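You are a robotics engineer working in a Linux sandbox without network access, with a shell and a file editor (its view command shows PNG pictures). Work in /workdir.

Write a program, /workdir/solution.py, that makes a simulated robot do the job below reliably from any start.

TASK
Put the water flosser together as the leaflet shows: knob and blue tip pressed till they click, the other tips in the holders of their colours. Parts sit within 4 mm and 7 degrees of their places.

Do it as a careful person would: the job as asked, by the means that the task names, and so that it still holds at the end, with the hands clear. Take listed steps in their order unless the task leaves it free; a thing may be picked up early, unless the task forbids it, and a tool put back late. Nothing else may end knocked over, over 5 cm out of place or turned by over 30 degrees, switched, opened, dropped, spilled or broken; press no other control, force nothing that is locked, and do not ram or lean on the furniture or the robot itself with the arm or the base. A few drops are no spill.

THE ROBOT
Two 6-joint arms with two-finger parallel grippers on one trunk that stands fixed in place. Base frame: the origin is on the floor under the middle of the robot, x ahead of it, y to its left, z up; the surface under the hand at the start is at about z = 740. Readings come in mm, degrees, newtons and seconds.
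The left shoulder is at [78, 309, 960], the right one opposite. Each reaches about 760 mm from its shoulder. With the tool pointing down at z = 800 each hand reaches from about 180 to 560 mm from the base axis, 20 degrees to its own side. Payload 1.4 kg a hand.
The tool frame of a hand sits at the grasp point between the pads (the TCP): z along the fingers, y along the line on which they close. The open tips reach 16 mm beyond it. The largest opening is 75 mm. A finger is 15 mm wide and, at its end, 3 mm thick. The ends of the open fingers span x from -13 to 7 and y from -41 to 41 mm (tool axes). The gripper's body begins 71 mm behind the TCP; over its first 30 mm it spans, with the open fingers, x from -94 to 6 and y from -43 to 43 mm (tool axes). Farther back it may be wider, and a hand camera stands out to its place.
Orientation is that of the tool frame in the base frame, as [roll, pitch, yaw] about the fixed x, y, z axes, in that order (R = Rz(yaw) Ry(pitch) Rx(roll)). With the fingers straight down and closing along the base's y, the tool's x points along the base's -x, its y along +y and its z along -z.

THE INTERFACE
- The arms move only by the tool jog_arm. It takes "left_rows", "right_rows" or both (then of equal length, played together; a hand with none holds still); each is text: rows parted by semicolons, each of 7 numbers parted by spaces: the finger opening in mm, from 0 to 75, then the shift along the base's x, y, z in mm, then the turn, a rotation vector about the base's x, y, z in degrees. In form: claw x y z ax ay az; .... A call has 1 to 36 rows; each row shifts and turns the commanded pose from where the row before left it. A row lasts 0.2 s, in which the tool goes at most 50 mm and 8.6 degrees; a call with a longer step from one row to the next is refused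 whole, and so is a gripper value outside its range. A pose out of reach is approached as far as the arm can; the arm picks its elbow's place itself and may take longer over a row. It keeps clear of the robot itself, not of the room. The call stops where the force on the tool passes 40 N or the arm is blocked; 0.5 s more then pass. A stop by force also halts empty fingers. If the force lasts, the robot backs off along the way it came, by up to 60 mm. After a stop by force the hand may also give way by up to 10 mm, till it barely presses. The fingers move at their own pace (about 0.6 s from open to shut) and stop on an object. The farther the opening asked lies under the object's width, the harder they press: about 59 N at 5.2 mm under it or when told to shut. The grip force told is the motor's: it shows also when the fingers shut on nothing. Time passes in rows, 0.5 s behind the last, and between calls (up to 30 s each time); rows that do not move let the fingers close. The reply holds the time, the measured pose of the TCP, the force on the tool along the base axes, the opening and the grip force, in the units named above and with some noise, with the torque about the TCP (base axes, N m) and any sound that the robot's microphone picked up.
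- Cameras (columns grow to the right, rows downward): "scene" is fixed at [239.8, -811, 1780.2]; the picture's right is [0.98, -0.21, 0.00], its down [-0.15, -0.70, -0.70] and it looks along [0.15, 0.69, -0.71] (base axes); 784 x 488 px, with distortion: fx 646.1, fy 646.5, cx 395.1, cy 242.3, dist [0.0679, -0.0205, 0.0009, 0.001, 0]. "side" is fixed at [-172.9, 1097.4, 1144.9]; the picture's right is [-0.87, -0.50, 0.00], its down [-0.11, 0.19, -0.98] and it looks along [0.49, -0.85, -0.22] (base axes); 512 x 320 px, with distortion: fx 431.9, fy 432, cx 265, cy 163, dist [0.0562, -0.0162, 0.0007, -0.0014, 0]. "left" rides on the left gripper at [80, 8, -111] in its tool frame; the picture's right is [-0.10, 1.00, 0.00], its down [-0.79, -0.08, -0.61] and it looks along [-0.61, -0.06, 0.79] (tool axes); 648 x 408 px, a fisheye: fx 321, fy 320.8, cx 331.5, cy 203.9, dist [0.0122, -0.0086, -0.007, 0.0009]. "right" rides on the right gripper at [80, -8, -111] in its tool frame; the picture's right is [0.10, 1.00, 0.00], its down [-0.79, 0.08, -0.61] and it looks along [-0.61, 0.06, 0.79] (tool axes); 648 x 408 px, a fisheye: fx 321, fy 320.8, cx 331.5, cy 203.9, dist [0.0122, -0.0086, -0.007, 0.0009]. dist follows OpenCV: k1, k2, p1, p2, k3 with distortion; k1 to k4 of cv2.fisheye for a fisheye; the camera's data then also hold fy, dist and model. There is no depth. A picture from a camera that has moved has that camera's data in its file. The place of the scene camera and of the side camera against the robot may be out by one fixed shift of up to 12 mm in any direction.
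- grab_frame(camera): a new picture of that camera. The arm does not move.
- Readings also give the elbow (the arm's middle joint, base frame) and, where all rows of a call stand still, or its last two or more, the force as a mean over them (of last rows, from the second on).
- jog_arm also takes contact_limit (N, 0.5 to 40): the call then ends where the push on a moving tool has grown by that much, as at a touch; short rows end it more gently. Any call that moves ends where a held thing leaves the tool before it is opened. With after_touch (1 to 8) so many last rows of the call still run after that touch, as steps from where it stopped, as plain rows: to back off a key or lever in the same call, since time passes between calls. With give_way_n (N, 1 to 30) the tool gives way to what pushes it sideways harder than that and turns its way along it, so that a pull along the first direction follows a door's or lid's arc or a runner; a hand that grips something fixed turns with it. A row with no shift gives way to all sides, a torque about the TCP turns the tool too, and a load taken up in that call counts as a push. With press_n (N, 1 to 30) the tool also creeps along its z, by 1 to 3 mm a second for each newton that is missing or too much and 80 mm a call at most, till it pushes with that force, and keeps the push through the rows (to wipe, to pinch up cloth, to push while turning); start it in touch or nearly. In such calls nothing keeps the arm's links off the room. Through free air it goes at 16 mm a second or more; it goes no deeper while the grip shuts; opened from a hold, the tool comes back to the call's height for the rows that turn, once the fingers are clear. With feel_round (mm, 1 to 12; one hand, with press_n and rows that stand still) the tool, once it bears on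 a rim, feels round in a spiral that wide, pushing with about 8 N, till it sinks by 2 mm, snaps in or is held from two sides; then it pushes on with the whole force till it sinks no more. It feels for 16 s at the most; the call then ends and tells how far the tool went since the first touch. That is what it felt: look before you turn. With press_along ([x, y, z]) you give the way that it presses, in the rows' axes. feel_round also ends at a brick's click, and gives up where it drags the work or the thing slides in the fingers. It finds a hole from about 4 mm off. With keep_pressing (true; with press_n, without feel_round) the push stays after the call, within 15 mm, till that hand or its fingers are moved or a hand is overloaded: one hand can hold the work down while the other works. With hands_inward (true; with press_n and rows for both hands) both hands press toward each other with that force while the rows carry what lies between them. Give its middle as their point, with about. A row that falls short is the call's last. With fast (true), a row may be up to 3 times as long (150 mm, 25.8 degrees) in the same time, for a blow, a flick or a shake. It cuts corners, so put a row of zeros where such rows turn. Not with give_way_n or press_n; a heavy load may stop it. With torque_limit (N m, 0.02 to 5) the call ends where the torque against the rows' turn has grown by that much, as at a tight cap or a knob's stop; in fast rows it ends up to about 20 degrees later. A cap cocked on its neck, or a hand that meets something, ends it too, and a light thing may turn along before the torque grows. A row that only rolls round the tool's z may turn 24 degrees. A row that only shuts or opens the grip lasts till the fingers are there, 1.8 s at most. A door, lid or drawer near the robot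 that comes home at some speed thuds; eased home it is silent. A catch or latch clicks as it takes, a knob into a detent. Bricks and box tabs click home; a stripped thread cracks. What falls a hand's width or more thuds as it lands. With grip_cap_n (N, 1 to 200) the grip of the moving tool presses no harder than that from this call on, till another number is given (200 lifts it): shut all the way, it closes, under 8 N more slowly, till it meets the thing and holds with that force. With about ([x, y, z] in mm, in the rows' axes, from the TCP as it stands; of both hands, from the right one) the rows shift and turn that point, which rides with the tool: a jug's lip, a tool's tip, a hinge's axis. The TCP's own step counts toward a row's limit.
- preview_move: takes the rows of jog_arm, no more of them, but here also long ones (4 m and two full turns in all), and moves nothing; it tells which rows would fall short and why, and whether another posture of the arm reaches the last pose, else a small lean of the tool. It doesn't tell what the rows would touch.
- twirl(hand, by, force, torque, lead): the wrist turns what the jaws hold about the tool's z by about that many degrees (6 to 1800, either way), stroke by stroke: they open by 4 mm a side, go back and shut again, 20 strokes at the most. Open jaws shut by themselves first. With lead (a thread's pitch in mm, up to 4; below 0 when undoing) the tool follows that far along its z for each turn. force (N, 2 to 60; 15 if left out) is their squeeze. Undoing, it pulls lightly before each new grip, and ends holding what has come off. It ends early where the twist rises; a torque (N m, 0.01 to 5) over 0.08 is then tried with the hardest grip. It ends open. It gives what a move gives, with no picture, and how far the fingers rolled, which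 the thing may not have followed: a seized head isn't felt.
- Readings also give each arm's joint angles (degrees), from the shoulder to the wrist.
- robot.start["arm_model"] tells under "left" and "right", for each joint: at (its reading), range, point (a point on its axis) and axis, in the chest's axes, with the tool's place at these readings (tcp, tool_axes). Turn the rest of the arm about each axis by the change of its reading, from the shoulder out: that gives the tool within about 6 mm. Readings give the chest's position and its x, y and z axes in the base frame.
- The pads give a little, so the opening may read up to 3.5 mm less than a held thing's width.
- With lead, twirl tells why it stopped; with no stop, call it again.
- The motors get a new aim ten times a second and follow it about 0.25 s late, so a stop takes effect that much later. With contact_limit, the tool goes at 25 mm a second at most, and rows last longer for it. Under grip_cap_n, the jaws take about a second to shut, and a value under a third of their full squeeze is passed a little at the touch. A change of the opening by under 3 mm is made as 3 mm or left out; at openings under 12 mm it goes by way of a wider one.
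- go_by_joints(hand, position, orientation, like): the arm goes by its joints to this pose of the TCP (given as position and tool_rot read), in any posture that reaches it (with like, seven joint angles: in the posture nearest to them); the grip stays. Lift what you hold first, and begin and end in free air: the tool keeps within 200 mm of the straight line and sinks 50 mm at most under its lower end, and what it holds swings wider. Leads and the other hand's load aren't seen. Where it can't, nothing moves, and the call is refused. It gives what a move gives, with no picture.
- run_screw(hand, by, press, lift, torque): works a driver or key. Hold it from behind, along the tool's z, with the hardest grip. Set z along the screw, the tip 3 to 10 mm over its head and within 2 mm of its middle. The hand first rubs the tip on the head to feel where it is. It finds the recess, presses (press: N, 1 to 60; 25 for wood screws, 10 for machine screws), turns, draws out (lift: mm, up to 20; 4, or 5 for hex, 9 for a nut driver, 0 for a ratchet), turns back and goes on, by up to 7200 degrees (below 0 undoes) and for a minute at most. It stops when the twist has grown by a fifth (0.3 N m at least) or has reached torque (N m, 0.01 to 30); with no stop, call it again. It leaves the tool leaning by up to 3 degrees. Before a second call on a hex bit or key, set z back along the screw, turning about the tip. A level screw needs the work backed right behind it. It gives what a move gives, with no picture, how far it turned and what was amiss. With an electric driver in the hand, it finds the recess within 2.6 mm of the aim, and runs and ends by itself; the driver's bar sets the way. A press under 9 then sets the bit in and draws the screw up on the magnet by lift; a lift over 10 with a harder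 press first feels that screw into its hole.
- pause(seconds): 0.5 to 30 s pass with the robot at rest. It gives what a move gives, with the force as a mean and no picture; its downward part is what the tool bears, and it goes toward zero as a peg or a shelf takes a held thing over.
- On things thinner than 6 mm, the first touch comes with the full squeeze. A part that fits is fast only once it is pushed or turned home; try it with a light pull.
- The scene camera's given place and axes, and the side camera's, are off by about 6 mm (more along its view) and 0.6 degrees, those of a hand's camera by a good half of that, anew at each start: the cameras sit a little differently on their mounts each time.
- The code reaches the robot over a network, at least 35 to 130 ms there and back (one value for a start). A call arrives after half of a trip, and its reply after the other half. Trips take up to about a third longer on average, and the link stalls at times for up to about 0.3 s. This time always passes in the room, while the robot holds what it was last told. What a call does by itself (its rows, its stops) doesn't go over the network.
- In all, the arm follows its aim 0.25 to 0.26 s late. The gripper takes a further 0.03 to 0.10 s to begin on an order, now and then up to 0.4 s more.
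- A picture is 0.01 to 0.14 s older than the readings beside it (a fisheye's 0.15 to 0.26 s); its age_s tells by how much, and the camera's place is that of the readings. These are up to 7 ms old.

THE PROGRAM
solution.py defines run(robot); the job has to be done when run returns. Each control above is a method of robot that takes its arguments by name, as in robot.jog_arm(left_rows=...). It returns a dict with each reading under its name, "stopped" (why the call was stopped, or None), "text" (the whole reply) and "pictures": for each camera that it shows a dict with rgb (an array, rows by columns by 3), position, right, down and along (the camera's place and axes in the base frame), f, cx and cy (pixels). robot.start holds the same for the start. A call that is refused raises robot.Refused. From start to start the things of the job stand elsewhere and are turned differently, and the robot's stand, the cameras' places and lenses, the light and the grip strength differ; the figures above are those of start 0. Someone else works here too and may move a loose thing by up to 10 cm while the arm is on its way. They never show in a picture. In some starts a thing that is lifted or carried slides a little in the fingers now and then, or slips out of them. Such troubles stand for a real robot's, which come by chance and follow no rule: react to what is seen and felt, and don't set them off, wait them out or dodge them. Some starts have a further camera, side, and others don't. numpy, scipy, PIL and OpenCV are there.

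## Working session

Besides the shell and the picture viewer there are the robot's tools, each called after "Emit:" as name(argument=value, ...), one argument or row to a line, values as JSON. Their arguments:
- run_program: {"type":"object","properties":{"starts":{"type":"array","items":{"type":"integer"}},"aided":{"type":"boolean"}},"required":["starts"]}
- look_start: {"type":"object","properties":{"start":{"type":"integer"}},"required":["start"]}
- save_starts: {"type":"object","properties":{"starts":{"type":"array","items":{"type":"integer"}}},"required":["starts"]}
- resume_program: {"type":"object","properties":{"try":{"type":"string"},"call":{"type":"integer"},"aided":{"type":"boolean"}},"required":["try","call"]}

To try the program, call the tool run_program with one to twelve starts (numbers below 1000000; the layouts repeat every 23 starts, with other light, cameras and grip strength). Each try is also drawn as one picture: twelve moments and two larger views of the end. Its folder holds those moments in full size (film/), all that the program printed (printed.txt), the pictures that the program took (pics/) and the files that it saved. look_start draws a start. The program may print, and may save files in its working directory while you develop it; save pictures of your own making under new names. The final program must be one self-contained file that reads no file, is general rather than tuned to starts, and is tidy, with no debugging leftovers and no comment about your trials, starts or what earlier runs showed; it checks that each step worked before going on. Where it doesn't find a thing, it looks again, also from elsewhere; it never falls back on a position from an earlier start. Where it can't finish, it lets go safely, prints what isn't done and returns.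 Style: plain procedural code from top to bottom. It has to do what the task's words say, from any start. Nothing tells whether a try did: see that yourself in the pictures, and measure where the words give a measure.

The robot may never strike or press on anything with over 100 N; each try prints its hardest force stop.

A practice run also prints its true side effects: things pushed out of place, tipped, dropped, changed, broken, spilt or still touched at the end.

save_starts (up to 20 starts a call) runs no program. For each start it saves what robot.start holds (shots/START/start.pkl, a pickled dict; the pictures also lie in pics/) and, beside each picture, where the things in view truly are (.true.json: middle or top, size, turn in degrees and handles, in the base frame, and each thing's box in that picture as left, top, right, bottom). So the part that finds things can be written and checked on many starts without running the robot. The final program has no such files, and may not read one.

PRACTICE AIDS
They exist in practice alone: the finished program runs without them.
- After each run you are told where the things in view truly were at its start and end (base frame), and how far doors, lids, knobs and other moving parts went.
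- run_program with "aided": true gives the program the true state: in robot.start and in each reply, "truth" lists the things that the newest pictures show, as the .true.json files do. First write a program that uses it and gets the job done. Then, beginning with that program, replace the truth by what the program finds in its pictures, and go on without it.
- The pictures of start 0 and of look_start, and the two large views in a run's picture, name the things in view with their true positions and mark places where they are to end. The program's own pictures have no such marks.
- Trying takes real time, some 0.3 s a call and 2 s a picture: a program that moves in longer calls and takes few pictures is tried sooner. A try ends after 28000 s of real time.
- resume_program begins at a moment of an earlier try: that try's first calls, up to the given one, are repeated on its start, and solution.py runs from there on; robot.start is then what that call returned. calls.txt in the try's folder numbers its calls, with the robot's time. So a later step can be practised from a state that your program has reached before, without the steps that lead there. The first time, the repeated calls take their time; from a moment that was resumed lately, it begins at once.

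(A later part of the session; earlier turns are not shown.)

```bash
cd /workdir; cat src/b_vision.py
```

```text
# ---------------------------------------------------------------- pictures

COLOURS = ('dark', 'white', 'steel', 'wood', 'teal') + TIPS
FURNISHINGS = ('base', 'block', 'leaflet')
PICTURE_NOISE = np.diag(np.square([.1, .1, .1, .15, .15, .15]))
FINGERTIP = np.array([6.5, 1.2, 16])
table_tone = {}     # camera -> the table's colour in its last picture that showed enough of it


def project(picture, points):
    x, y, z = np.moveaxis(points, -1, 0)
    k = picture['dist']
    if picture['model'] == 'fisheye':
        r = np.hypot(x, y) + 1e-9
        t = np.minimum(np.arctan2(r, z), 1.5)
        s = t * t
        gain = t * (1 + s * (k[0] + s * (k[1] + s * (k[2] + s * k[3])))) / r
        a, b = x * gain, y * gain
    else:
        x, y = x / np.maximum(z, 1), y / np.maximum(z, 1)
        s = np.minimum(x * x + y * y, 1.5)
        gain = 1 + s * (k[0] + s * (k[1] + s * k[4]))
        a = x * gain + 2 * k[2] * x * y + k[3] * (s + 2 * x * x)
        b = y * gain + 2 * k[3] * x * y + k[2] * (s + 2 * y * y)
    return np.stack([picture['cx'] + picture['f'] * a, picture['cy'] + picture['fy'] * b], -1)


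def sample(image, pixels):
    flat = pixels.reshape(-1, 2).astype(np.float32)
    grid = np.pad(flat, ((0, 1024 - len(flat) % 1024), (0, 0))).reshape(-1, 1024, 2)
    values = cv2.remap(image, grid, None, cv2.INTER_LINEAR).reshape((-1,) + image.shape[2:])
    return values[:len(flat)].reshape(pixels.shape[:-1] + image.shape[2:])


def shade(view, colour, pixels):
    """How well the pixels match the colour; colour is an index into COLOURS, or an array of them."""
    height, width = view['rgb'].shape[:2]
    row = np.clip(pixels[..., 1], 0, height - 1) + height * np.asarray(colour)
    return sample(view['colours'], np.stack([np.clip(pixels[..., 0], 0, width - 1), row], -1))


def pixels_of(view, points):
    return project(view['picture'], apply(inv(pose(view['node'])), points))


def make_view(picture, camera):
    """Soft colour maps, measured against the table's own colour, and a mask of what the robot leaves free."""
    rgb = picture['rgb'].astype(np.float32)
    view = dict(picture=picture, hand=camera, node=camera if camera == 'scene' else camera + ' camera',
                rgb=cv2.GaussianBlur(rgb, (0, 0), .6))
    log = np.log(cv2.GaussianBlur(rgb, (0, 0), .7) + 10)
    tones = np.dstack([log[..., 0] - log[..., 1], log[..., 2] - log[..., 1], log.mean(2)])
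    free = cv2.erode((cv2.blur(rgb.max(2), (9, 9)) > 0).astype(np.float32), np.ones((9, 9)), borderValue=0)
    for hand in HANDS:
        balls = placed(inv(pose(view['node'])), body_balls(true_links(hand), opening[hand]))
        for ball in balls[(balls[:, 2] > 50) & (hand != camera)]:
            centre = project(picture, ball[:3]).astype(int)
            cv2.circle(free, centre.tolist(), int(picture['f'] * ball[3] / ball[2]) + 2, 0, -1)
    spots = np.mgrid[340:760:12, -450:500:12, TABLE:TABLE + 1].reshape(3, -1).T
    spots = pixels_of(view, spots[~hidden(view, spots, known(*missing))])
    table = sample(tones, spots[sample(free, spots) > .9])
    table = table[table[:, 2] > 4]
    if len(table) > 60:
        middling = np.abs(table[:, 2] - np.sort(table[:, 2])[len(table) // 2]) < .3
        table_tone[camera] = np.median(table[middling], 0)
    u, v, light = np.moveaxis(tones - table_tone.get(camera, np.median(tones, (0, 1))), 2, 0)
    grey = ramp(np.abs(u - .04), .14, .08) * ramp(np.abs(v + .05), .2, .12)
    maps = dict(dark=ramp(light, -.7, -1), steel=np.clip(1.5 - 3 * light, 0, 5),
                white=grey * np.clip(2.5 * light + 6 * (u - v), 0, 2),
                wood=ramp(u, .1, .18) * ramp(-v, .2, .32) * ramp(u + .4 * v, -.08, 0),
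                teal=ramp(-u, .04, .1) * ramp(v - .55 * u, -.03, .03) * ramp(v + .3 * u, .2, .1),
                blue=ramp(v - .2 * u, .15, .3) * ramp(u, .25, .1) * ramp(light, -.1, -.3),
                green=ramp(-v, .15, .3) * ramp(u + .1 * v, -.03, -.15),
                yellow=ramp(-v, .4, .6) * ramp(u, .03, .12) * ramp(u + .4 * v, .03, -.05),
                pink=ramp(u, .15, .3) * ramp(v + .3 * u, -.1, 0))
    shaded_teal = cv2.GaussianBlur(u, (0, 0), 1.5) < -.13
    black = ((maps['dark'] > .5) & (np.hypot(u, v) < .33) & ~shaded_teal).astype(np.uint8)
    _, patches, stats, _ = cv2.connectedComponentsWithStats(cv2.morphologyEx(black, cv2.MORPH_OPEN, np.ones((3, 3))))
    black = (patches > 0) & (stats[patches, cv2.CC_STAT_AREA] > 900)
    view['free'] = free * (1 - cv2.dilate(black.astype(np.float32), np.ones((5, 5))))
    view['colours'] = np.vstack([maps[colour] for colour in COLOURS]).astype(np.float32)
    return view


def round_outline(solid, eye, step):
    """Points, tangents and outward directions of a round solid's edges, about its middle."""
    radius, _, half = solid['half']
    far, bearing = np.hypot(*eye[:2]), np.arctan2(eye[1], eye[0])
    up, pieces = np.array([0, 0, 1.0]), []
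    rims = [(radius, half, eye[2] < half, 1, 1), (radius, -half, eye[2] > -half, 1, -1)]
    if solid['bore']:
        rims += [(solid['bore'], half, True, -1, 1), (solid['bore'], -half, False, -1, 0)]
    for r, z, near, outward, upward in rims if radius > 2.5 else ():
        span = np.arccos(min(1, r / far))
        span = span if near else np.pi - span
        count = int(2 * span * r / step) + 2
        a = bearing + (0 if near else np.pi) + span * np.linspace(-1, 1, 2 * count + 1)[1::2]
        e = np.c_[np.cos(a), np.sin(a), 0 * a]
        pieces.append((r * e + z * up, np.cross(up, e), outward * e + upward * up))
    for side in (-1, 1) if far > radius else ():
        a = bearing + side * np.arccos(radius / far)
        e = np.array([np.cos(a), np.sin(a), 0])
        count = int(2 * half / step * far / length(eye)) + 1
        z = half * np.linspace(-1, 1, 2 * count + 1)[1::2]
        pieces.append((radius * e + np.outer(z, up), np.tile(up, (count, 1)), np.tile(e, (count, 1))))
    return pieces


def brick_outline(solid, eye, step):
    """The same for a brick with rounded edges."""
    fillet, core, pieces = solid['fillet'], solid['half'] - solid['fillet'], []
    for i, a, b, side in itertools.product(range(3), (-1, 1), (-1, 1), (-1, 1)):
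        along, signs = np.eye(3)[i], np.roll([0, a, b], i)
        sight = (eye - signs * core) * (1 - along)
        ratio = min(1, fillet / length(sight))
        sight = sight / length(sight)
        e = sight * ratio + side * np.cross(along, sight) * np.sqrt(1 - ratio ** 2)
        if (e * signs > 0).sum() == 2 and core[i] > 6:
            count = int(core[i] / step) + 1
            s = (core[i] - 5) * np.linspace(-1, 1, 2 * count + 1)[1::2]
            pieces.append((signs * core + fillet * e + np.outer(s, along), np.tile(along, (count, 1)),
                           np.tile(e, (count, 1))))
    return pieces


def hidden_by(solid, eye, points):
    """Whether the solid lies between the eye and the points; all in the frame of its thing."""
    origin, rays = eye - solid['middle'], points - eye
    rays = np.where(np.abs(rays) < 1e-9, 1e-9, rays)
    half = solid['half'] - (.1 if solid['round'] else .3 + .4 * solid['fillet'])
    a, b = (-half - origin) / rays, (half - origin) / rays
    enter = np.maximum(np.minimum(a, b).max(1), 0)
    leave = np.minimum(np.maximum(a, b).min(1), 1 - .7 / length(rays))
    if not solid['round']:
        return enter < leave
    nearest = np.clip(-(rays[:, :2] @ origin[:2]) / (rays[:, :2] ** 2).sum(1), enter, leave)
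    first, least, last = (length(origin[:2] + t[:, None] * rays[:, :2]) for t in (enter, nearest, leave))
    return (enter < leave) & (least < half[0] - .1) & (np.maximum(first, last) > solid['bore'] + .2)


def hidden(view, points, frames, colour=None):
    """Whether any of these things (or only their solids of one colour) hides the points."""
    eye, out = pose(view['node'])[:3, 3], np.zeros(len(points), bool)
    for name, T in frames.items():
        back = inv(T)
        local_eye, local = apply(back, eye), apply(back, points)
        for solid in SOLIDS[name]:
            if solid['colour'] and colour in (None, solid['colour']):
                out |= hidden_by(solid, local_eye, local)
    return out


def outline(view, name, T):
    """The edges that the thing would show at T, in its own frame."""
    eye = apply(inv(T), pose(view['node'])[:3, 3])
    step = max(1, 3 * length(eye) / view['picture']['f'])
    pieces = []
    for i, solid in enumerate(SOLIDS[name]):
        edges = round_outline if solid['round'] else brick_outline
        for points, along, outward in edges(solid, eye - solid['middle'], step) if solid['colour'] else []:
            tags = np.tile([i, COLOURS.index(solid['colour'])], (len(points), 1))
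            pieces.append((points + solid['middle'], along, outward, tags))
    points, along, outward, tags = (np.concatenate(part) for part in zip(*pieces))
    across = np.cross(along, points - eye)
    across *= (np.sign((across * outward).sum(1)) / length(across))[:, None]
    facing = ~hidden(view, apply(T, points), {} if name == 'tank' else {name: T})
    shown = facing & ~hidden(view, apply(T, points), known(name, *missing))
    return dict(points=points[shown], along=along[shown], across=across[shown],
                solid=tags[shown, 0], colour=tags[shown, 1], whole=facing.sum())


def contrast(view, edges, T, moves, gap):
    """How much more of their colour lies inside the edges than outside, for each move of the thing."""
    pick = slice(None, None, len(edges['points']) // 120 + 1)
    points, across = edges['points'][pick], edges['across'][pick]
    inner, outer = (pixels_of(view, apply(T, points + s * gap * across) + moves[:, None]) for s in (-1, 1))
    steps = shade(view, edges['colour'][pick], inner) - shade(view, edges['colour'][pick], outer)
    free = sample(view['free'], outer)
    return (steps * free).sum(1) / np.maximum(free.sum(1), .6 * len(points) + 1)


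def seek(view, colour, pixels, normals, reach):
    """Distance along each normal to the edge at which its colour ends, and whether there is one."""
    s = np.arange(-int(2 * reach) - 7, int(2 * reach) + 8) / 2
    line = pixels[:, None] + s[:, None] * normals[:, None]
    match, rgb, rows = shade(view, colour[:, None], line), sample(view['rgb'], line), np.arange(len(line))
    drop = (match[:, 1:-11] + match[:, 3:-9] - match[:, 9:-3] - match[:, 11:-1]) / 2
    drop *= np.exp(-.35 * (s[6:-6] / reach) ** 2)
    i = drop.argmax(1) + 6
    slope = np.einsum('nsc,nc->ns', rgb[:, :-2] - rgb[:, 2:], rgb[rows, i - 4] - rgb[rows, i + 4])
    peak = slope[rows[:, None], i[:, None] + np.arange(-4, 3)].argmax(1)
    j = i - 4 + peak
    before, top, after = slope[rows, j - 1], slope[rows, j], slope[rows, j + 1]
    offset = s[j + 1] + .25 * (before - after) / np.minimum(before - 2 * top + after, -1e-6)
    offset = np.where((peak > 0) & (peak < 6), offset, s[i])
    free = sample(view['free'], pixels + offset[:, None] * normals)
    return offset, (drop.max(1) > .35) & (free > .5)


def linearise(view, T, points, normals):
    """How far the points' pixels go along their normals for each part of a twist of their frame."""
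    pixels = pixels_of(view, apply(T, points[:, None] + .01 * np.vstack([np.zeros(3), np.eye(3)])))
    gradient = np.einsum('nkc,nc->nk', pixels[:, 1:] - pixels[:, :1], normals) / .01
    return np.c_[gradient, np.cross(points, gradient) * RAD]


def fit(view, name, T, prior, twist, reaches):
    """Draws the thing's outline onto the picture's edges, starting from T moved by the twist."""
    count = len(SOLIDS[name])
    scale = view['picture']['f'] / length(T[:3, 3] - pose(view['node'])[:3, 3])
    noise = np.hypot(.3, [solid['blur'] * scale / 2 for solid in SOLIDS[name]])
    weight = np.diag(np.r_[np.zeros(6), noise ** -2])
    weight[:6, :6] = np.linalg.inv(prior)
    state = np.r_[twist, np.zeros(count)]
    for n, reach in enumerate(reaches):
        now = T @ nudge(state[:6])
        if n in (0, 2):
            edges = outline(view, name, now)
        points = edges['points']
        pixels = pixels_of(view, apply(now, points))
        tangents = pixels_of(view, apply(now, points + .1 * edges['along'])) - pixels
        normals = tangents[:, ::-1] * [1, -1] / (length(tangents)[:, None] + 1e-12)
        outward = pixels_of(view, apply(now, points + .1 * edges['across'])) - pixels
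        normals *= np.sign((outward * normals).sum(1))[:, None]
        offset, found = seek(view, edges['colour'], pixels, normals, reach)
        J = np.c_[linearise(view, now, points, normals), np.eye(count)[edges['solid']]]
        target = offset + J[:, :6] @ state[:6]
        share = found * np.minimum(1, 14 / (np.bincount(edges['solid'], found, count) + 1))[edges['solid']]
        sigma = np.maximum(noise[edges['solid']], reach / 8)
        for _ in range(4):
            w = share / (sigma ** 2 + ((target - J @ state) / 2.2) ** 2)
            posterior = np.linalg.inv(weight + J.T @ (w[:, None] * J))
            state = posterior @ (J.T @ (w * target))
    agree = found & (np.abs(target - J @ state) < 3.3 * sigma)
    due = agree | (sample(view['free'], pixels) > .5)
    inside = shade(view, edges['colour'], pixels - 1.5 * normals) > .4
    blends = inside & (shade(view, edges['colour'], pixels + 2 * normals) > .4)
    faint = (edges['colour'] < COLOURS.index('wood')) | (name == 'tank')
    against = (due & ~agree & ~blends) * np.where(faint, .4, 1)
    return dict(twist=state[:6], posterior=posterior[:6, :6], agree=agree.sum(), due=due.sum(), total=len(points),
                support=agree.sum() / max(1, agree.sum() + against.sum()),
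                share=agree.sum() / max(1, due.sum(), .7 * edges['whole']),
                surprise=np.sqrt(state[:6] @ weight[:6, :6] @ state[:6]))


def middle_of(name):
    return np.mean([solid['middle'] for solid in SOLIDS[name] if solid['colour']], 0)


def match(view, name, T, prior):
    """The best fit of a thing that is near T, by a search across the line of sight where the doubt is wide."""
    middle = middle_of(name)
    sight = middle - apply(inv(T), pose(view['node'])[:3, 3])
    pixel = length(sight) / view['picture']['f']
    plane = np.linalg.svd(sight[None])[2][1:]
    A = plane @ adjoint(shift(*-middle))[:3]
    spread = A @ prior @ A.T
    doubt = np.sqrt(np.linalg.eigvalsh(spread)[1]) / pixel
    if doubt < 1.3:
        return dict(fit(view, name, T, prior, np.zeros(6), (4, 3, 2)), doubt=doubt)
    span = min(3.5 * doubt, 60)
    steps = np.mgrid[-1:1:41j, -1:1:41j].reshape(2, -1).T * span * pixel
    scores = contrast(view, outline(view, name, T), T, steps @ plane @ T[:3, :3].T, max(1.5, span / 16) * pixel)
    best = steps[np.argmax(scores - .01 * (steps @ np.linalg.inv(spread) * steps).sum(1))]
    reaches = (10, 7, 5, 3, 2) if name in FURNISHINGS else (5, 4, 3, 2)
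    return dict(fit(view, name, T, prior, prior @ A.T @ np.linalg.solve(spread, best), reaches), doubt=doubt)


def upset(name):
    """How far the thing may have moved unseen, and along and about which axes."""
    T = pose(name)
    if parent[name] in HANDS:
        tool = pose(parent[name])
        return [1.5, .3, 3.5, 1, 4, 2], shift(*tool[:3, 3]) @ turn('z', np.arctan2(-tool[0, 1], tool[1, 1]) / RAD)
    if parent[name] is None:
        return [8, 8, .3, .3, .3, 6], shift(*T[:3, 3])
    return [1, 1, 1.5, 2, 2, .1], shift(*T[:3, 3])


def absent(view, name, edges):
    """Whether much of the thing would lie in plain view, apart from all others, and yet its colour doesn't show."""
    points = apply(pose(name), edges['points'] - 1.5 * edges['across'])
    axes, plain = pose(view['node'])[:3, :2].T, np.ones(len(points), bool)
    for aside in 4 * np.vstack([np.zeros(3), axes, -axes]):
        plain &= sample(view['free'], pixels_of(view, points + aside)) > .5
        plain &= ~hidden(view, points + aside, known(name))
    telling = plain & (edges['colour'] >= COLOURS.index('wood'))
    tinted = telling & (shade(view, edges['colour'], pixels_of(view, points)) > .4)
    return plain.sum() > max(14, .45 * len(points)) and tinted.sum() <= .2 * telling.sum()


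def slipped(view, name):
    """Among the frames in the hand to which a held part may have slid and swung, the one that suits the picture."""
    tool, options = pose(parent[name]), []
    down = tool[:3, 1] * tool[2, 1] - [0, 0, 1]
    moves = np.outer(np.arange(-10, 42), down)
    for angle in (0,) if name in ('knob', 'lid', 'base') else range(-12, 13, 3):
        T = tool @ shift(z=8) @ turn('y', angle) @ shift(z=-8) @ rest[name]
        scores = contrast(view, outline(view, name, T), T, moves, 1) - .001 * length(moves) - .003 * abs(angle)
        options.append((scores.max(), inv(tool) @ shift(*moves[scores.argmax()]) @ T))
    return max(options, key=lambda option: option[0])[1]


def measure(view, name):
    """Fits the thing near where the filter has it. A small part's distance is trusted less than its bearing."""
    T, H, noise = pose(name), relative(name, view['node']), PICTURE_NOISE.copy()
    if name not in FURNISHINGS:
        sight = middle_of(name) - apply(inv(T), pose(view['node'])[:3, 3])
        noise[:3, :3] += np.outer(sight, sight) * (.03 if parent[name] == view['hand'] else .01) ** 2
    prior = H @ cov @ H.T + noise
    return dict(match(view, name, T, prior), H=H, prior=prior)


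def measure_moved(view, name, first):
    """Supposes that the thing has moved a little, and keeps that if it fits better than the first measure."""
    before = copy.deepcopy(FILTER)
    if parent[name] in HANDS:
        rest[name] = slipped(view, name)
    loosen(name, *upset(name))
    second = measure(view, name)
    if parent[name] in HANDS:
        needed = .95 * first['agree'] if first['surprise'] > 3.5 else 1.15 * first['agree'] + 4
        better = second['agree'] > needed and second['support'] > .6 and second['share'] > .3
    else:
        better = second['support'] > .75 and second['share'] > .45
    if better and second['support'] > first['support'] - .05 and second['surprise'] < 5:
        return second
    restore(before)
    return first


def track(view, name, lenient=True):
    """Updates the thing from the view. Gives the share of its outline seen; under 0 where it should show and doesn't."""
    edges = outline(view, name, pose(name))
    if (sample(view['free'], pixels_of(view, apply(pose(name), edges['points']))) > .5).sum() < 12:
        return 0
    result = measure(view, name)
    poor = result['support'] < .6 or result['surprise'] > 6
    if lenient and (parent[name] == view['hand'] and not entered(name) if parent[name] in HANDS else poor):
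        result = measure_moved(view, name, result)
    if (result['support'] > .6 and result['agree'] >= max(10, .25 * result['due']) and result['surprise'] < 6
            and result['share'] > min(.35, result['doubt'] / 15)):
        absorb(result['H'], result['prior'], result['twist'], result['posterior'])
        missing.discard(name)
        return result['share']
    if result['support'] < .4 and absent(view, name, edges):
        missing.add(name)
        return -1
    return -.1 * (result['due'] > .4 * edges['whole'])


def track_all(view, lenient=True, first='base'):
    return {name: track(view, name, lenient) for name in sorted(known(), key=lambda name: name != first)}


def register(view):
    """Tracks all things in a hand's view from afar.

    One false match can mislead the rest. So where several don't fit, each is tried first, with the arm in doubt."""
    apart = [name for name in known() if parent[name] is None]
    before = copy.deepcopy(FILTER)
    seen = track_all(view)
    best, top = copy.deepcopy(FILTER), sum(seen[name] for name in apart) + 1
    if sum(seen[name] < 0 for name in apart) > 1:
        for first in [name for name in apart if seen[name]]:
            restore(before)
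            doubt_arm(view['hand'])
            again = track_all(view, False, first)
            score = sum(again[name] for name in apart)
            if score > top:
                best, top, seen = copy.deepcopy(FILTER), score, again
    restore(best)
    return seen


def find_fingertip(view, pixel, axes):
    """How far the finger's dark, wedge-shaped end lies from the pixel, along it and across; None if unclear."""
    grid = np.mgrid[-40:40:.5, -40:40:.5]
    dark = shade(view, COLOURS.index('dark'), pixel + np.moveaxis(grid, 0, -1) @ axes)
    down, across = np.mgrid[-9:5:.5, -8:8.5:.5]
    wedge = ramp(np.minimum(-.4 - down, 2 - .42 * down - np.abs(across)), -1, 1).astype(np.float32)
    misfit = cv2.matchTemplate(dark, wedge, cv2.TM_SQDIFF) / wedge.size
    i, j = np.unravel_index(misfit.argmin(), misfit.shape)
    return grid[:, i, j] - [down[0, 0], across[0, 0]] if misfit[i, j] < .04 else None


def check_fingers(view):
    """Finds the ends of the open fingers in the hand's own picture, which tells how the camera sits."""
    hand, rows, offsets = view['hand'], [], []
    T, H = pose(hand), relative(hand, view['node'])
    for side in (-1, 1):
        end = (FINGERTIP + [0, opening[hand] / 2, 0]) * [1, side, 1]
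        pixel, root = pixels_of(view, apply(T, np.array([end, end - [4, 0, 10]])))
        axes = np.array([pixel - root, (pixel - root)[::-1] * [1, -1]]) / length(pixel - root)
        offsets.append(find_fingertip(view, pixel, axes))
        rows.append(linearise(view, T, np.array([end, end]), axes))
    if any(offset is None for offset in offsets):
        return
    J, offsets, prior = np.vstack(rows), np.concatenate(offsets), H @ cov @ H.T + PICTURE_NOISE
    spread = J @ prior @ J.T + .7 ** 2 * np.eye(4)
    if offsets @ np.linalg.solve(spread, offsets) < 36:
        gain = prior @ J.T @ np.linalg.inv(spread)
        absorb(H, prior, gain @ offsets, prior - gain @ J @ prior)


# How a thing may rest on the table, the yaws to try, the solids by whose colour it is looked for, the grid's step.
STANDING = [(shift(), [0])]
SEARCHES = {
    'base': ([(shift(), range(0, 360, 8))], (0, 1, 2), 4),
    'block': ([(shift(), range(0, 180, 6))], (0,), 5),
    'leaflet': ([(LEAFLET_LEAN, range(-114, -65, 4))], (0,), 12),
    'tank': (STANDING + [(shift(z=29) @ turn('y', 90), range(0, 180, 10))], (0,), 4),
    'wand': (STANDING + [(shift(z=15) @ turn('y', 90), range(0, 360, 6))], (0,), 3),
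    'lid': (STANDING, (0,), 3),
    'knob': (STANDING + [(shift(z=13) @ turn('y', 90), range(0, 180, 20))], (0,), 3),
    **{tip: ([(shift(z=6.3), [0]), (shift(z=7) @ turn('y', 92), range(0, 360, 5))], (0,), 2) for tip in TIPS},
}


def guesses(view, name, stances, floor):
    """Poses over these points of the floor at which the thing's outline suits the picture, best first."""
    _, anchors, step = SEARCHES[name]
    eye, others, out = pose(view['node'])[:3, 3], known(name, *missing), []
    for (stance, yaws), anchor in itertools.product(stances, anchors):
        solid = SOLIDS[name][anchor]
        spots = floor + [0, 0, apply(stance, solid['middle'])[2]]
        pixels = pixels_of(view, spots)
        spots = spots[shade(view, COLOURS.index(solid['colour']), pixels) * sample(view['free'], pixels) > .5]
        spots = spots[~hidden(view, eye + 2 * (spots - eye), others, solid['colour'])]
        cells = np.unique(spots[:, :2] // (40 * step), axis=0, return_inverse=True)[1].ravel()
        for cell, yaw in itertools.product(np.unique(cells), yaws):
            group = spots[cells == cell]
            centre = group.mean(0)
            T = shift(*centre) @ turn('z', yaw) @ frame([0, 0, 0], stance[:3, :3]) @ shift(*-solid['middle'])
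            edges = outline(view, name, T)
            if len(edges['points']) > 10:
                gap = max(.6 * step, 1.5 * length(centre - eye) / view['picture']['f'])
                scores = contrast(view, edges, T, group - centre, gap)
                out.append((scores.max(), shift(*(group[scores.argmax()] - centre)) @ T))
    return [T for score, T in sorted(out, key=lambda guess: -guess[0]) if score > .15]


def candidates(view, name, fallen):
    """Poses that the thing might have, each with its doubt: near where it was, or anywhere and any way up."""
    stances, _, step = SEARCHES[name]
    floor = np.mgrid[180:1000:step, -620:620:step, TABLE:TABLE + 1].reshape(3, -1).T
    H = adjoint(inv(shift(500, 0, TABLE))) @ sensitivity(view['node'])
    far, lean = step + np.sqrt(np.trace((H @ cov @ H.T)[:3, :3])), 1.5 if name in TIPS else .2
    if name in rest and not fallen:
        floor = floor[length(floor[:, :2] - pose(name)[:2, 3]) < 230]
    poses = guesses(view, name, stances[:1], floor)[:4]
    out = [(T, [far, far, .3, lean, lean, 6]) for T in poses]
    if fallen and name in PLACES and {'base', PLACES[name][0]} <= set(rest):
        floor[:, 2] += 44 * (np.abs(apply(inv(pose('base')), floor)[:, :2]) < [95, 62]).all(1)
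        out += [(T, [far, far, 2, 4, 4, 6]) for T in guesses(view, name, stances, floor)[:4]]
        out.append((place_of(name), [2, 2, 3, 2, 2, 1]))
    return out


def try_place(views, name, T, sigma):
    """Supposes the thing at T and tells how far the views bear that out; nothing unless the first one does."""
    settle(name, None, T, sigma)
    score = track(views[0], name, False)
    if score < .35:
        return 0
    score += sum(max(-.6, track(view, name, False)) for view in views[1:])
    return score * (.8 if lean_of(T) > 45 else 1)


def search(views, name, fallen=False):
    """Looks for the thing in the views and takes the place that they bear out best. Tells whether there was one."""
    before = best = copy.deepcopy(FILTER)
    top = .45
    for view in views:
        for T, sigma in candidates(view, name, fallen):
            score = try_place([view] + [other for other in views if other is not view], name, T, sigma)
            if score > top:
                top, best = score, copy.deepcopy(FILTER)
            restore(before)
    restore(best)
    if best is not before:
        missing.discard(name)
    return best is not before
```

```bash
cd /workdir; cat src/c_plan.py src/d_move.py
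```

```text
# ---------------------------------------------------------------- room to move

SLAB = brick(None, 700, 835, 250, 880, x=40)
FAR = 60.0


def distance_to(solid, points):
    d = np.abs(points - solid['middle']) - solid['half']
    if solid['round']:
        across = length(points[..., :2] - solid['middle'][:2])
        wall = across - solid['half'][0]
        d = np.stack([np.maximum(wall, solid['bore'] - across) if solid['bore'] else wall, d[..., 2]], -1)
    return length(np.maximum(d, 0)) + np.minimum(d.max(-1), 0)


def gaps(balls, frames):
    """For each set of balls its least distance to the table, to the robot's slab and to each of these things."""
    out = [(balls[..., 2] - balls[..., 3]).min(-1) - TABLE,
           (distance_to(SLAB, balls[..., :3]) - balls[..., 3]).min(-1)]
    for name, T in frames.items():
        local = apply(inv(T), balls[..., :3])
        low = np.min([solid['middle'] - solid['half'] for solid in SOLIDS[name]], 0)
        high = np.max([solid['middle'] + solid['half'] for solid in SOLIDS[name]], 0)
        near = np.maximum(low - local, local - high).max(-1) < FAR + balls[..., 3]
        gap = np.full(near.shape, FAR)
        gap[near] = np.min([distance_to(solid, local[near]) for solid in SOLIDS[name]], 0) - balls[near][:, 3]
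        out.append(gap.min(-1))
    return np.minimum(np.stack(out, -1), FAR)


def part_balls(name):
    """Balls that cover a round part."""
    balls = []
    for solid in SOLIDS[name]:
        radius, half = solid['half'][0], solid['half'][2]
        size = max(min(radius, half, 12), 3)
        heights = solid['middle'][2] + np.linspace(-1, 1, int(2 * half / size) + 1) * max(half - size, 0)
        for a in np.arange(0, 6.28, .785) if radius > size + 1 else [0]:
            ring = max(radius - size, 0)
            x, y = solid['middle'][:2] + ring * np.array([np.cos(a), np.sin(a)])
            balls.append(ball_grid([x], [y], heights, size))
    return np.vstack(balls)


def other_than(hand):
    return HANDS[1 - HANDS.index(hand)]


def strain(q):
    """Cost of a posture: infinite beyond the joints' limits, high near them."""
    spare = np.minimum(q - JOINT_LOW, JOINT_HIGH - q)
    cost = 3 * (ramp(spare, 22, 0) ** 2).sum(-1) + (q[..., 4] / 45) ** 2 + .4 * (q[..., 5] / 90) ** 2
    return np.where((spare > 0).all(-1), cost, np.inf)


def path_room(hand, path, width):
    """Least distance from everything at each posture, for the arm and what it holds."""
    frames, load = true_links(hand, path), held_by(hand)
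    balls = body_balls(frames, width)
    if load:
        balls = np.concatenate([balls, placed(frames[-1] @ rest[load], part_balls(load))], -2)
    other = body_balls(true_links(other_than(hand)), opening[other_than(hand)])[2 * len(FINGER)::2]
    apart = length(balls[:, ::2, None, :3] - other[:, :3]) - balls[:, ::2, None, 3] - other[:, 3] - 30
    others = {name: T for name, T in known().items() if not rides(name, hand)}
    return np.minimum(gaps(balls, others).min(-1), apart.min((1, 2)))


def route(hand, goal, width):
    """Waypoints in joint space that keep well clear, or as clear as the two ends allow; None if there are none."""
    detours = [np.zeros(6)] + [size * np.array(way) for size in (7, 15, 26, 40)
                               for way in ((0, -1, 0, .6, 0, 0), (0, -1.3, .8, .4, 0, 0))]
    first, last = (np.clip(q + detours, np.minimum(JOINT_LOW, q), np.maximum(JOINT_HIGH, q)) for q in (read[hand], goal))
    best, least = None, np.inf
    for i, j in sorted(itertools.product(range(len(detours)), repeat=2), key=sum):
        corners = [read[hand], first[i], last[j], goal]
        path = np.vstack([np.linspace(a, b, int(np.abs((b - a) * [1, 1, 1, .6, .5, .3]).max() / 2) + 2)
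                          for a, b in zip(corners, corners[1:])])
        room = path_room(hand, path, width)
        gone = np.r_[0, np.cumsum(length(np.diff(true_links(hand, path)[-1][:, :3, 3], axis=0)))]
        wanted = np.minimum(30, np.minimum(room[0] + .25 * gone, room[-1] + .25 * (gone[-1] - gone)) - 2)
        lack = (wanted - room).max()
        if lack < least and room[-1] > 0 and room.min() > min(8, room[0] - 2, room[-1] - 2):
            best, least = corners[1:], lack
        if least <= 0:
            break
    return best


# ---------------------------------------------------------------- grips

# Where the fingers may take each part: the height of their lowest corner, the width there, the squeeze, a cost.
HOLDS = {'knob': [(4, 26, 200, 0)], 'lid': [(14, 15, 200, 0)], 'tank': [(55, 58, 25, 0), (75, 58, 25, .5)],
         'wand': [(62, 30, 200, 0), (82, 30, 200, .5)], 'base': [(50, 40, 200, 0)],
         **{tip: [(18, 14, 200, 0), (42, 4.5, 200, 1.5)] for tip in TIPS}}
TILTS = (-15, 0, 10, 20, 30, 40, 50, 60, 70, 90)
SPINS = np.arange(0, 360, 12)
BACK = 70.0
tried = []      # hands and tool poses that haven't yet put the present part in its place


def grip_frame(height, tilt):
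    """The tool in a part's frame, leaning by tilt, with the part's axis well inside the pads."""
    inset = 13 * np.cos(tilt * RAD) - 5.5
    return shift(-inset, 0, height - 13 * min(0, np.sin(tilt * RAD))) @ turn('y', 180 - tilt) @ shift(-6, 0, -16)


def open_width(width):
    return min(75, width + 15)


def rate(hand, tools, width, frames, rise):
    """Cost of each tool pose for taking or leaving a part: there, backed off along the fingers, and risen."""
    cost = np.zeros(len(tools))
    for T in (T for user, T in tried if user == hand):
        cost += 2.5 * ramp(length(tools[:, :3, 3] - T[:3, 3]) + length(tools[:, :3, 2] - T[:3, 2]) / RAD, 40, 12)
    moves = [(shift(), shift(), 1), (shift(), shift(z=-BACK / 3), .3), (shift(), shift(z=-BACK), .3),
             (shift(z=rise), shift(), .3)]
    postures = [joints_to(hand, before @ tools @ after) for before, after, _ in moves]
    for q, (_, _, weight) in zip(postures, moves):
        cost += weight * strain(q)
    for q, (_, _, weight) in zip(postures, moves):
        fit_for_it = np.isfinite(cost)
        if fit_for_it.any():
            gap = gaps(body_balls(true_links(hand, q[fit_for_it]), width), frames)
            cost[fit_for_it] += np.where(gap.min(-1) > 1, weight * 3 * (ramp(gap, 14, 1) ** 2).sum(-1), np.inf)
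    return cost


def grips_of(name):
    """Tool frames in the part's frame, by kind of grip and by spin about its axis, and a cost for each kind."""
    kinds = list(itertools.product(HOLDS[name], TILTS))
    grips = np.array([turn('z', SPINS) @ grip_frame(hold[0], tilt) for hold, tilt in kinds])
    return grips, np.array([hold[3] + ((tilt - 22) / 28) ** 2 for hold, tilt in kinds])


def grip_costs(hand, name, tools, frames):
    return np.concatenate([rate(hand, group.reshape(-1, 4, 4), open_width(hold[1]), frames, 40) for hold, group
                           in zip(HOLDS[name], np.split(tools, len(HOLDS[name])))]).reshape(tools.shape[:2])


def ways_to_leave(name, goal):
    """Turns and slight leans that the held part may have at the goal, and what each costs."""
    hand, tool = parent[name], inv(rest[name])
    leans = np.array([nudge(np.r_[0, 0, 0, angle * tool[:3, 1]]) for angle in (0, -5, 5)])
    attitudes = (turn('z', np.arange(0, 360, 6)) @ leans[:, None]).reshape(-1, 4, 4)
    others = {other: T for other, T in known().items() if not rides(other, name)}
    costs = rate(hand, goal @ attitudes @ tool, open_width(grasp[hand] + 1), others, 40)
    return attitudes, costs + np.repeat([0, 4, 4], 60)


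def softness(hand, tools):
    """Cost of the arm's give under a downward push at each tool pose."""
    joints = links(FOOT[hand], joints_for(FOOT[hand], tools))
    give = sum(length((tools - joints[i])[..., :2, 3]) ** 2 / STIFFNESS[i] / 1000 for i in (1, 2, 3))
    return 1.2 * np.fmax(0, give - 4.3)


def plan_transfer(name, start, goal, frames):
    """The cheapest hand and grip with which the part can be taken at the start and left at the goal."""
    grips, liking = grips_of(name)
    others = {other: T for other, T in frames.items() if not rides(other, name)}
    best = dict(cost=np.inf)
    for hand in HANDS:
        taking = grip_costs(hand, name, start @ grips, {**frames, name: start})
        if np.isfinite(taking).any():
            leaving = grip_costs(hand, name, goal @ grips, others) + (name in CLICKING) * softness(hand, goal @ grips)
            costs = taking.min(1) + leaving.min(1) + liking
            kind = costs.argmin()
            if costs[kind] < best['cost']:
                best = dict(cost=costs[kind], hand=hand, grip=grips[kind, taking[kind].argmin()],
                            hold=HOLDS[name][kind // len(TILTS)])
    return best


# ---------------------------------------------------------------- where the base should stand

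FLOOR_PLAN = np.mgrid[300:701:20, -300:401:20, -180:180:10].astype(float)     # x, y and yaw of the base
BASE_RIM = np.vstack([ball_grid(np.linspace(-84, 84, 9), [-52, 52], [14], 12),
                      ball_grid([-84, 84], np.linspace(-31, 31, 4), [14], 12)])
front = []      # the least x at which a thing was found standing, up to which the table is sure to reach


def standing_at(spots):
    return shift(spots[..., 0], spots[..., 1], TABLE) @ turn('z', spots[..., 2])


def frames_with(base):
    """The frames of all things, were the base moved there with what it carries."""
    return {name: base @ inv(pose('base')) @ T if rides(name, 'base') else T for name, T in known().items()}


def elbow_room(spots):
    """How far the base would be from the other things at each spot."""
    others = {name: T for name, T in known().items() if not rides(name, 'base')}
    return gaps(placed(standing_at(spots), BASE_RIM), others)[..., 1:].min(-1)


def outlook(base, names):
    """Cost of putting these parts on one after another, were the base standing there."""
    frames, total = frames_with(base), 0
    for name in names:
        goal = frames[PLACES[name][0]] @ PLACES[name][1]
        cost = min(plan_transfer(name, frames[name], goal, frames)['cost'], 20)
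        total += cost + 2 * max(0, cost - 5.5)
        frames[name] = goal
    return total


def spot_of(T):
    return np.array([T[0, 3], T[1, 3], yaw_of(T)])


def apart(spots, spot):
    """How far the base's ends go from one spot to the other."""
    return np.hypot(length(spots[..., :2] - spot[:2]), 2 * wrap(spots[..., 2] - spot[2]))


def base_ways(count):
    """Clear ways over the table to a few spots at which the base is near and turns its holders to the robot."""
    spots, here = np.moveaxis(FLOOR_PLAN, 0, -1), spot_of(pose('base'))
    x, y, yaw = FLOOR_PLAN
    room = np.array([elbow_room(row) for row in spots])
    toll = np.where((room > 14) & (x > min(front[0] + 30, here[0] - 10)), 1 + 4 * ramp(room, 40, 14), np.inf)
    toll[[0, -1]] = toll[:, [0, -1]] = np.inf
    cost = np.where(apart(spots, here) < 30, toll + apart(spots, here) / 20, np.inf)
    steps = list(itertools.product((-1, 1), range(3)))
    for _ in range(80):
        cost = np.minimum(cost, toll + np.min([np.roll(cost, way, axis) for way, axis in steps], 0))
    merit = ((x - 460) / 50) ** 2 + ((y - 60) / 70) ** 2 + (wrap(yaw + 85) / 35) ** 2 + 2 * ramp(room, 60, 20) + cost / 25
    ways = []
    while len(ways) < count and np.isfinite(merit.min()):
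        cells = [np.unravel_index(merit.argmin(), merit.shape)]
        merit[apart(spots, spots[cells[0]]) < 70] = np.inf
        while apart(spots[cells[-1]], here) >= 30:
            around = [tuple((cells[-1] + way * np.eye(3, dtype=int)[axis]) % cost.shape) for way, axis in steps]
            cells.append(min(around, key=lambda cell: cost[cell]))
        ways.append(np.array([spots[cell] for cell in cells[::-1]]))
    return ways


def plan_stroke(way):
    """A hand and a grip on the cup with which the base can be drawn straight to a spot far along the way."""
    here, (grips, liking) = spot_of(pose('base')), grips_of('base')
    grips = shift(*CUP) @ grips
    for spot in way[::-2]:
        move = np.r_[spot[:2] - here[:2], wrap(spot[2] - here[2])]
        spots = here + np.linspace(0, 1, 17)[:, None] * move
        room = elbow_room(spots)
        if apart(spot, here) > 25 and abs(move[2]) < 125 and room.min() > min(18, room[0] - 2, room[-1] - 2):
            path = standing_at(spots)
            costs = np.array([np.max([grip_costs(hand, 'base', T @ grips, frames_with(T)) for T in path[::4]], 0)
                              for hand in HANDS]) + liking[:, None]
            hand, kind, angle = np.unravel_index(costs.argmin(), costs.shape)
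            if costs.min() < 9:
                return dict(cost=costs.min(), hand=HANDS[hand], grip=grips[kind, angle], hold=HOLDS['base'][0], path=path)
    return None


def plan_drag(names):
    """The next stroke towards a spot at which these parts go on much more easily; None if there is no need or no way."""
    now = outlook(pose('base'), names)
    if now > 3.7 * len(names) + 2:
        ways = base_ways(4)
        costs = [outlook(standing_at(way[-1]), names) for way in ways]
        for i in np.argsort(costs):
            stroke = plan_stroke(ways[i]) if costs[i] < now - 4 else None
            if stroke:
                return stroke
    return None


# ---------------------------------------------------------------- a place on the table

def plan_relay(name):
    """A transfer of the part, held or not, to a free spot on the table from which it can go on to its place."""
    spots = np.mgrid[front[0]:front[0] + 241:30, -300:301:30, 0:1].reshape(3, -1).T
    others = {other: T for other, T in known().items() if not rides(other, name)}
    room = gaps(placed(standing_at(spots), ball_grid([0], [0], [20], 60)), others)[:, 1:].min(-1)
    merit = length(spots - [440, pose(name)[1, 3] / 3, 0]) + 8 * (FAR - room)
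    stances = [shift()]
    if name in TIPS:
        stances = turn('z', np.arange(0, 360, 45)) @ SEARCHES[name][0][1][0] @ shift(z=-22)
    best = dict(cost=np.inf, total=np.inf)
    for _ in range(3 if name in TIPS else 8):
        spot = spots[merit.argmin()]
        merit[length(spots - spot) < 70] = np.inf
        for T in standing_at(spot) @ np.array(stances):
            if parent[name] in HANDS:
                plan = dict(cost=ways_to_leave(name, T)[1].min())
            else:
                plan = plan_transfer(name, pose(name), T, known())
            if plan['cost'] < best['total']:
                total = plan['cost'] + min(40, plan_transfer(name, T, place_of(name), known())['cost'])
                best = dict(plan, total=total, goal=T) if total < best['total'] else best
    return best


# ---------------------------------------------------------------- moving

WEIGHTS = {'tank': 1.2, 'wand': 1.5, 'lid': .3}     # N
PARKED = np.array([15, 0, 95, 75, 0, 0])
FINE = [1, 3, 4]    # the joints that make small corrections: shoulder, wrist pitch and wrist side
aim = {}        # hand -> joint angles as commanded
claw = {}       # hand -> opening as commanded
droop = {}      # hand -> command less reading, in the middle of each joint's friction
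rub = {}        # hand -> degrees by which each joint trails its command when it bears no weight
kick = {}       # hand -> how far beyond its friction a pulse must go to start each fine joint, downward and upward
astray = set()  # hands whose command is in doubt after a stop
clicked = set()     # parts that were heard to click into their places


def start_arms():
    for hand in HANDS:
        aim[hand], claw[hand], droop[hand] = read[hand], 75, np.zeros(6)
        rub[hand] = np.array([.45, .4, .45, .95, .75, .7])
        kick[hand] = np.array([[1.2, .5, .5]] * 2)


def note(reply):
    for hand in HANDS:
        note_joints(hand, joints_for(FOOT[hand], tool_as_read(reply, hand)))
        opening[hand] = reply[hand + '_grip_width']
    heard = reply['text'].partition('heard:')[2]
    if 'click' in heard or 'snap' in heard:
        clicked.update(name for name in map(held_by, HANDS) if name in CLICKING)
    return reply


def rates(hand, point, q=None):
    """How a point that rides with the tool moves for one degree of each joint."""
    return (adjoint(shift(*-point)) @ joint_twists(true_links(hand, q)))[:3]


def lead(hand, point, force, q=None):
    """By how much the joints must be led for the point to press with the force."""
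    return force @ rates(hand, point, q) / 1000 / RAD ** 2 / STIFFNESS


def at_ease(hand, q):
    """The command that holds the arm and its load at this posture, in the middle of the joints' friction."""
    weight = np.array([0, 0, WEIGHTS.get(held_by(hand), 0)])
    return q + droop[hand] + lead(hand, true_links(hand, q)[-1][:3, 3], weight, q)


def friction(hand, q):
    return rub[hand] + 1.75 * np.abs(weight_moments(q))


def spaced(corners, pace):
    """Postures along the corners, the tool going at most pace mm from one to the next."""
    out = []
    for a, b in zip(corners, corners[1:]):
        tools = links(np.eye(4), np.linspace(a, b, 9))[-1]
        steps = np.array([twist_of(T) for T in inv(tools[:-1]) @ tools[1:]])
        size = 8 * max(length(steps[:, :3]).max(), 5.5 * length(steps[:, 3:]).max())
        out += list(np.linspace(a, b, int(size / pace) + 2)[1:])
    return out


def check_hold(hand):
    name = held_by(hand)
    if name and opening[hand] < .6 * grasp[hand]:
        settle(name, None, flat(pose(name)), [30, 30, .3, .2, .2, 6])
        missing.add(name)
        raise RuntimeError(f'the {name} slipped out of the {hand} hand')


def send(robot, hand, commands, **options):
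    """Commands these joint angles in turn and lets the arm come to rest. Tells whether it ran to the end."""
    commands = spaced([aim[hand], *commands, commands[-1]], 44)
    for first in range(0, len(commands), 36):
        batch = [aim[hand], *commands[first:first + 36]]
        tools = links(FOOT[hand], np.array(batch))[-1]
        turns = Rotation.from_matrix((tools[1:] @ inv(tools[:-1]))[:, :3, :3]).as_rotvec(degrees=True)
        rows = np.c_[np.full(len(turns), claw[hand]), np.diff(tools[:, :3, 3], axis=0), turns]
        text = '; '.join(' '.join(f'{value:.3f}' for value in row) for row in rows)
        stopped = note(robot.jog_arm(**{hand + '_rows': text}, **options))['stopped']
        aim[hand] = read[hand] if stopped else batch[-1]
        if stopped:
            astray.add(hand)
        check_hold(hand)
        if stopped:
            return False
    return True


def leading(hand, corners, pace):
    """Commands that take the joints along the corners, each led by its friction, and the way each last went."""
    at, way, commands = read[hand], np.zeros(6), []
    postures = [at, *spaced([at, *corners], pace)]
    for q in postures[1:-2] + spaced(postures[-3:], min(pace, 12)):
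        moving = np.abs(q - at) > .1
        way = np.where(moving, np.sign(q - at), way)
        if not commands:
            commands.append(at_ease(hand, at) + way * friction(hand, at))
        at = np.where(moving, q, at)
        commands.append(at_ease(hand, at) + way * friction(hand, at))
    return commands, way


def drive(robot, hand, corners, pace):
    """Takes the joints along the corners through free air, and learns their friction from where they stop."""
    before = np.vstack([read[hand], *corners])
    commands, way = leading(hand, corners, pace)
    if not send(robot, hand, commands):
        raise RuntimeError(f'the {hand} arm was stopped on its way')
    q = read[hand]
    slid = (way * (q - before)).max(0) > .4
    surprise = slid * np.clip(aim[hand] - at_ease(hand, q) - way * friction(hand, q), -1.2, 1.2)
    droop[hand] = np.clip(droop[hand] + .3 * surprise, -1.2, 1.2)
    rub[hand] = np.clip(rub[hand] + .2 * way * surprise, 0, 2)


def line_to(hand, tool):
    """Postures that take the tool straight to this pose."""
    here = pose(hand)
    twist = twist_of(inv(here) @ tool)
    count = int(max(length(twist[:3]), 4 * length(twist[3:])) / 20) + 1
    corners = joints_to(hand, np.array([here @ nudge(twist * (i + 1) / count) for i in range(count)]))
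    if not ((corners > JOINT_LOW - 4) & (corners < JOINT_HIGH + 4)).all():
        raise RuntimeError(f'the {hand} hand was sent out of reach')
    return list(corners)


def steer(robot, hand, tool, pace=12):
    drive(robot, hand, line_to(hand, tool), pace)


def home_in(robot, hand, point, goal, across, along):
    """Brings a point that rides with the tool to the goal, to within so much across and along the shoulder's way.

    Joints that are led slowly stick and then jump, so the last millimetres are made by short pulses."""
    local, steered = apply(inv(pose(hand)), point), 0
    for _ in range(12):
        point = apply(pose(hand), local)
        J = rates(hand, point)[:, FINE]
        need, sizes = np.linalg.solve(J, goal - point), length(J.T)
        sideways = length(np.cross(J.T, J[:, 0])) / sizes[0]
        off = np.abs(need) * np.r_[sizes[0], sideways[1:]] > [along, .7 * across, .7 * across]
        if not off.any():
            break
        if np.abs(need).max() > 1.3 and steered < 3:
            steered += 1
            steer(robot, hand, shift(*(goal - point)) @ pose(hand), 8)
            continue
        need, way, before = np.clip(need, -1.3, 1.3) * off, (need > 0).astype(int), read[hand]
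        pulse = np.sign(need) * (friction(hand, before)[FINE] + kick[hand][way, [0, 1, 2]]) + 1.2 * need
        middle, axes = at_ease(hand, before), np.eye(6)[FINE]
        send(robot, hand, [middle, middle + pulse @ axes, middle + .7 * need @ axes])
        short = np.sign(need) * (need - (read[hand] - before)[FINE])
        kick[hand][way, [0, 1, 2]] += np.clip(np.where(short > .6 * np.abs(need), short + .1, short), -.5, .35) * off
        kick[hand] = np.clip(kick[hand], -.3, 2.2)


def set_claw(robot, hand, width, squeeze=200):
    claw[hand] = width
    send(robot, hand, [at_ease(hand, read[hand])] * 5, grip_cap_n=squeeze)


def ease(robot, hand):
    """Takes the push out of the arm."""
    send(robot, hand, spaced([aim[hand], at_ease(hand, read[hand])], 15))


def take_bearings(robot, hand):
    """Gives the arm a command that is known again, after a stop."""
    tool = links(FOOT[hand], read[hand])[-1]
    angles = Rotation.from_matrix(tool[:3, :3]).as_euler('xyz', degrees=True)
    aim[hand] = read[hand]
    note(robot.go_by_joints(hand=hand, position=tool[:3, 3].tolist(), orientation=angles.tolist()))
    astray.discard(hand)


def park(robot, hand):
    """Draws the arm back to its own side, clear of everything."""
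    goals = PARKED * [SIDE[hand], 1, 1, 1, 1, 1] + np.outer(range(4), [6 * SIDE[hand], -10, 0, 5, 0, 0])
    goal = goals[np.argmax(np.minimum(path_room(hand, goals, opening[hand]), 50))]
    corners = route(hand, goal, opening[hand]) if np.abs(goal - read[hand]).max() > 5 else None
    if corners is not None:
        drive(robot, hand, corners, 36)


def travel(robot, hand, tools, width=None, room=0):
    """Parks the other arm and goes by a clear way to the first pose with so much room. Tells whether there was one."""
    park(robot, other_than(hand))
    span = max(opening[hand], width or 0)
    for goal in joints_to(hand, np.array(tools)):
        if np.isfinite(goal).all() and path_room(hand, goal[None], span)[0] > room:
            corners = route(hand, goal, span)
            if corners is not None:
                claw[hand] = claw[hand] if width is None else width
                drive(robot, hand, corners, 30)
                return True
    return False
```

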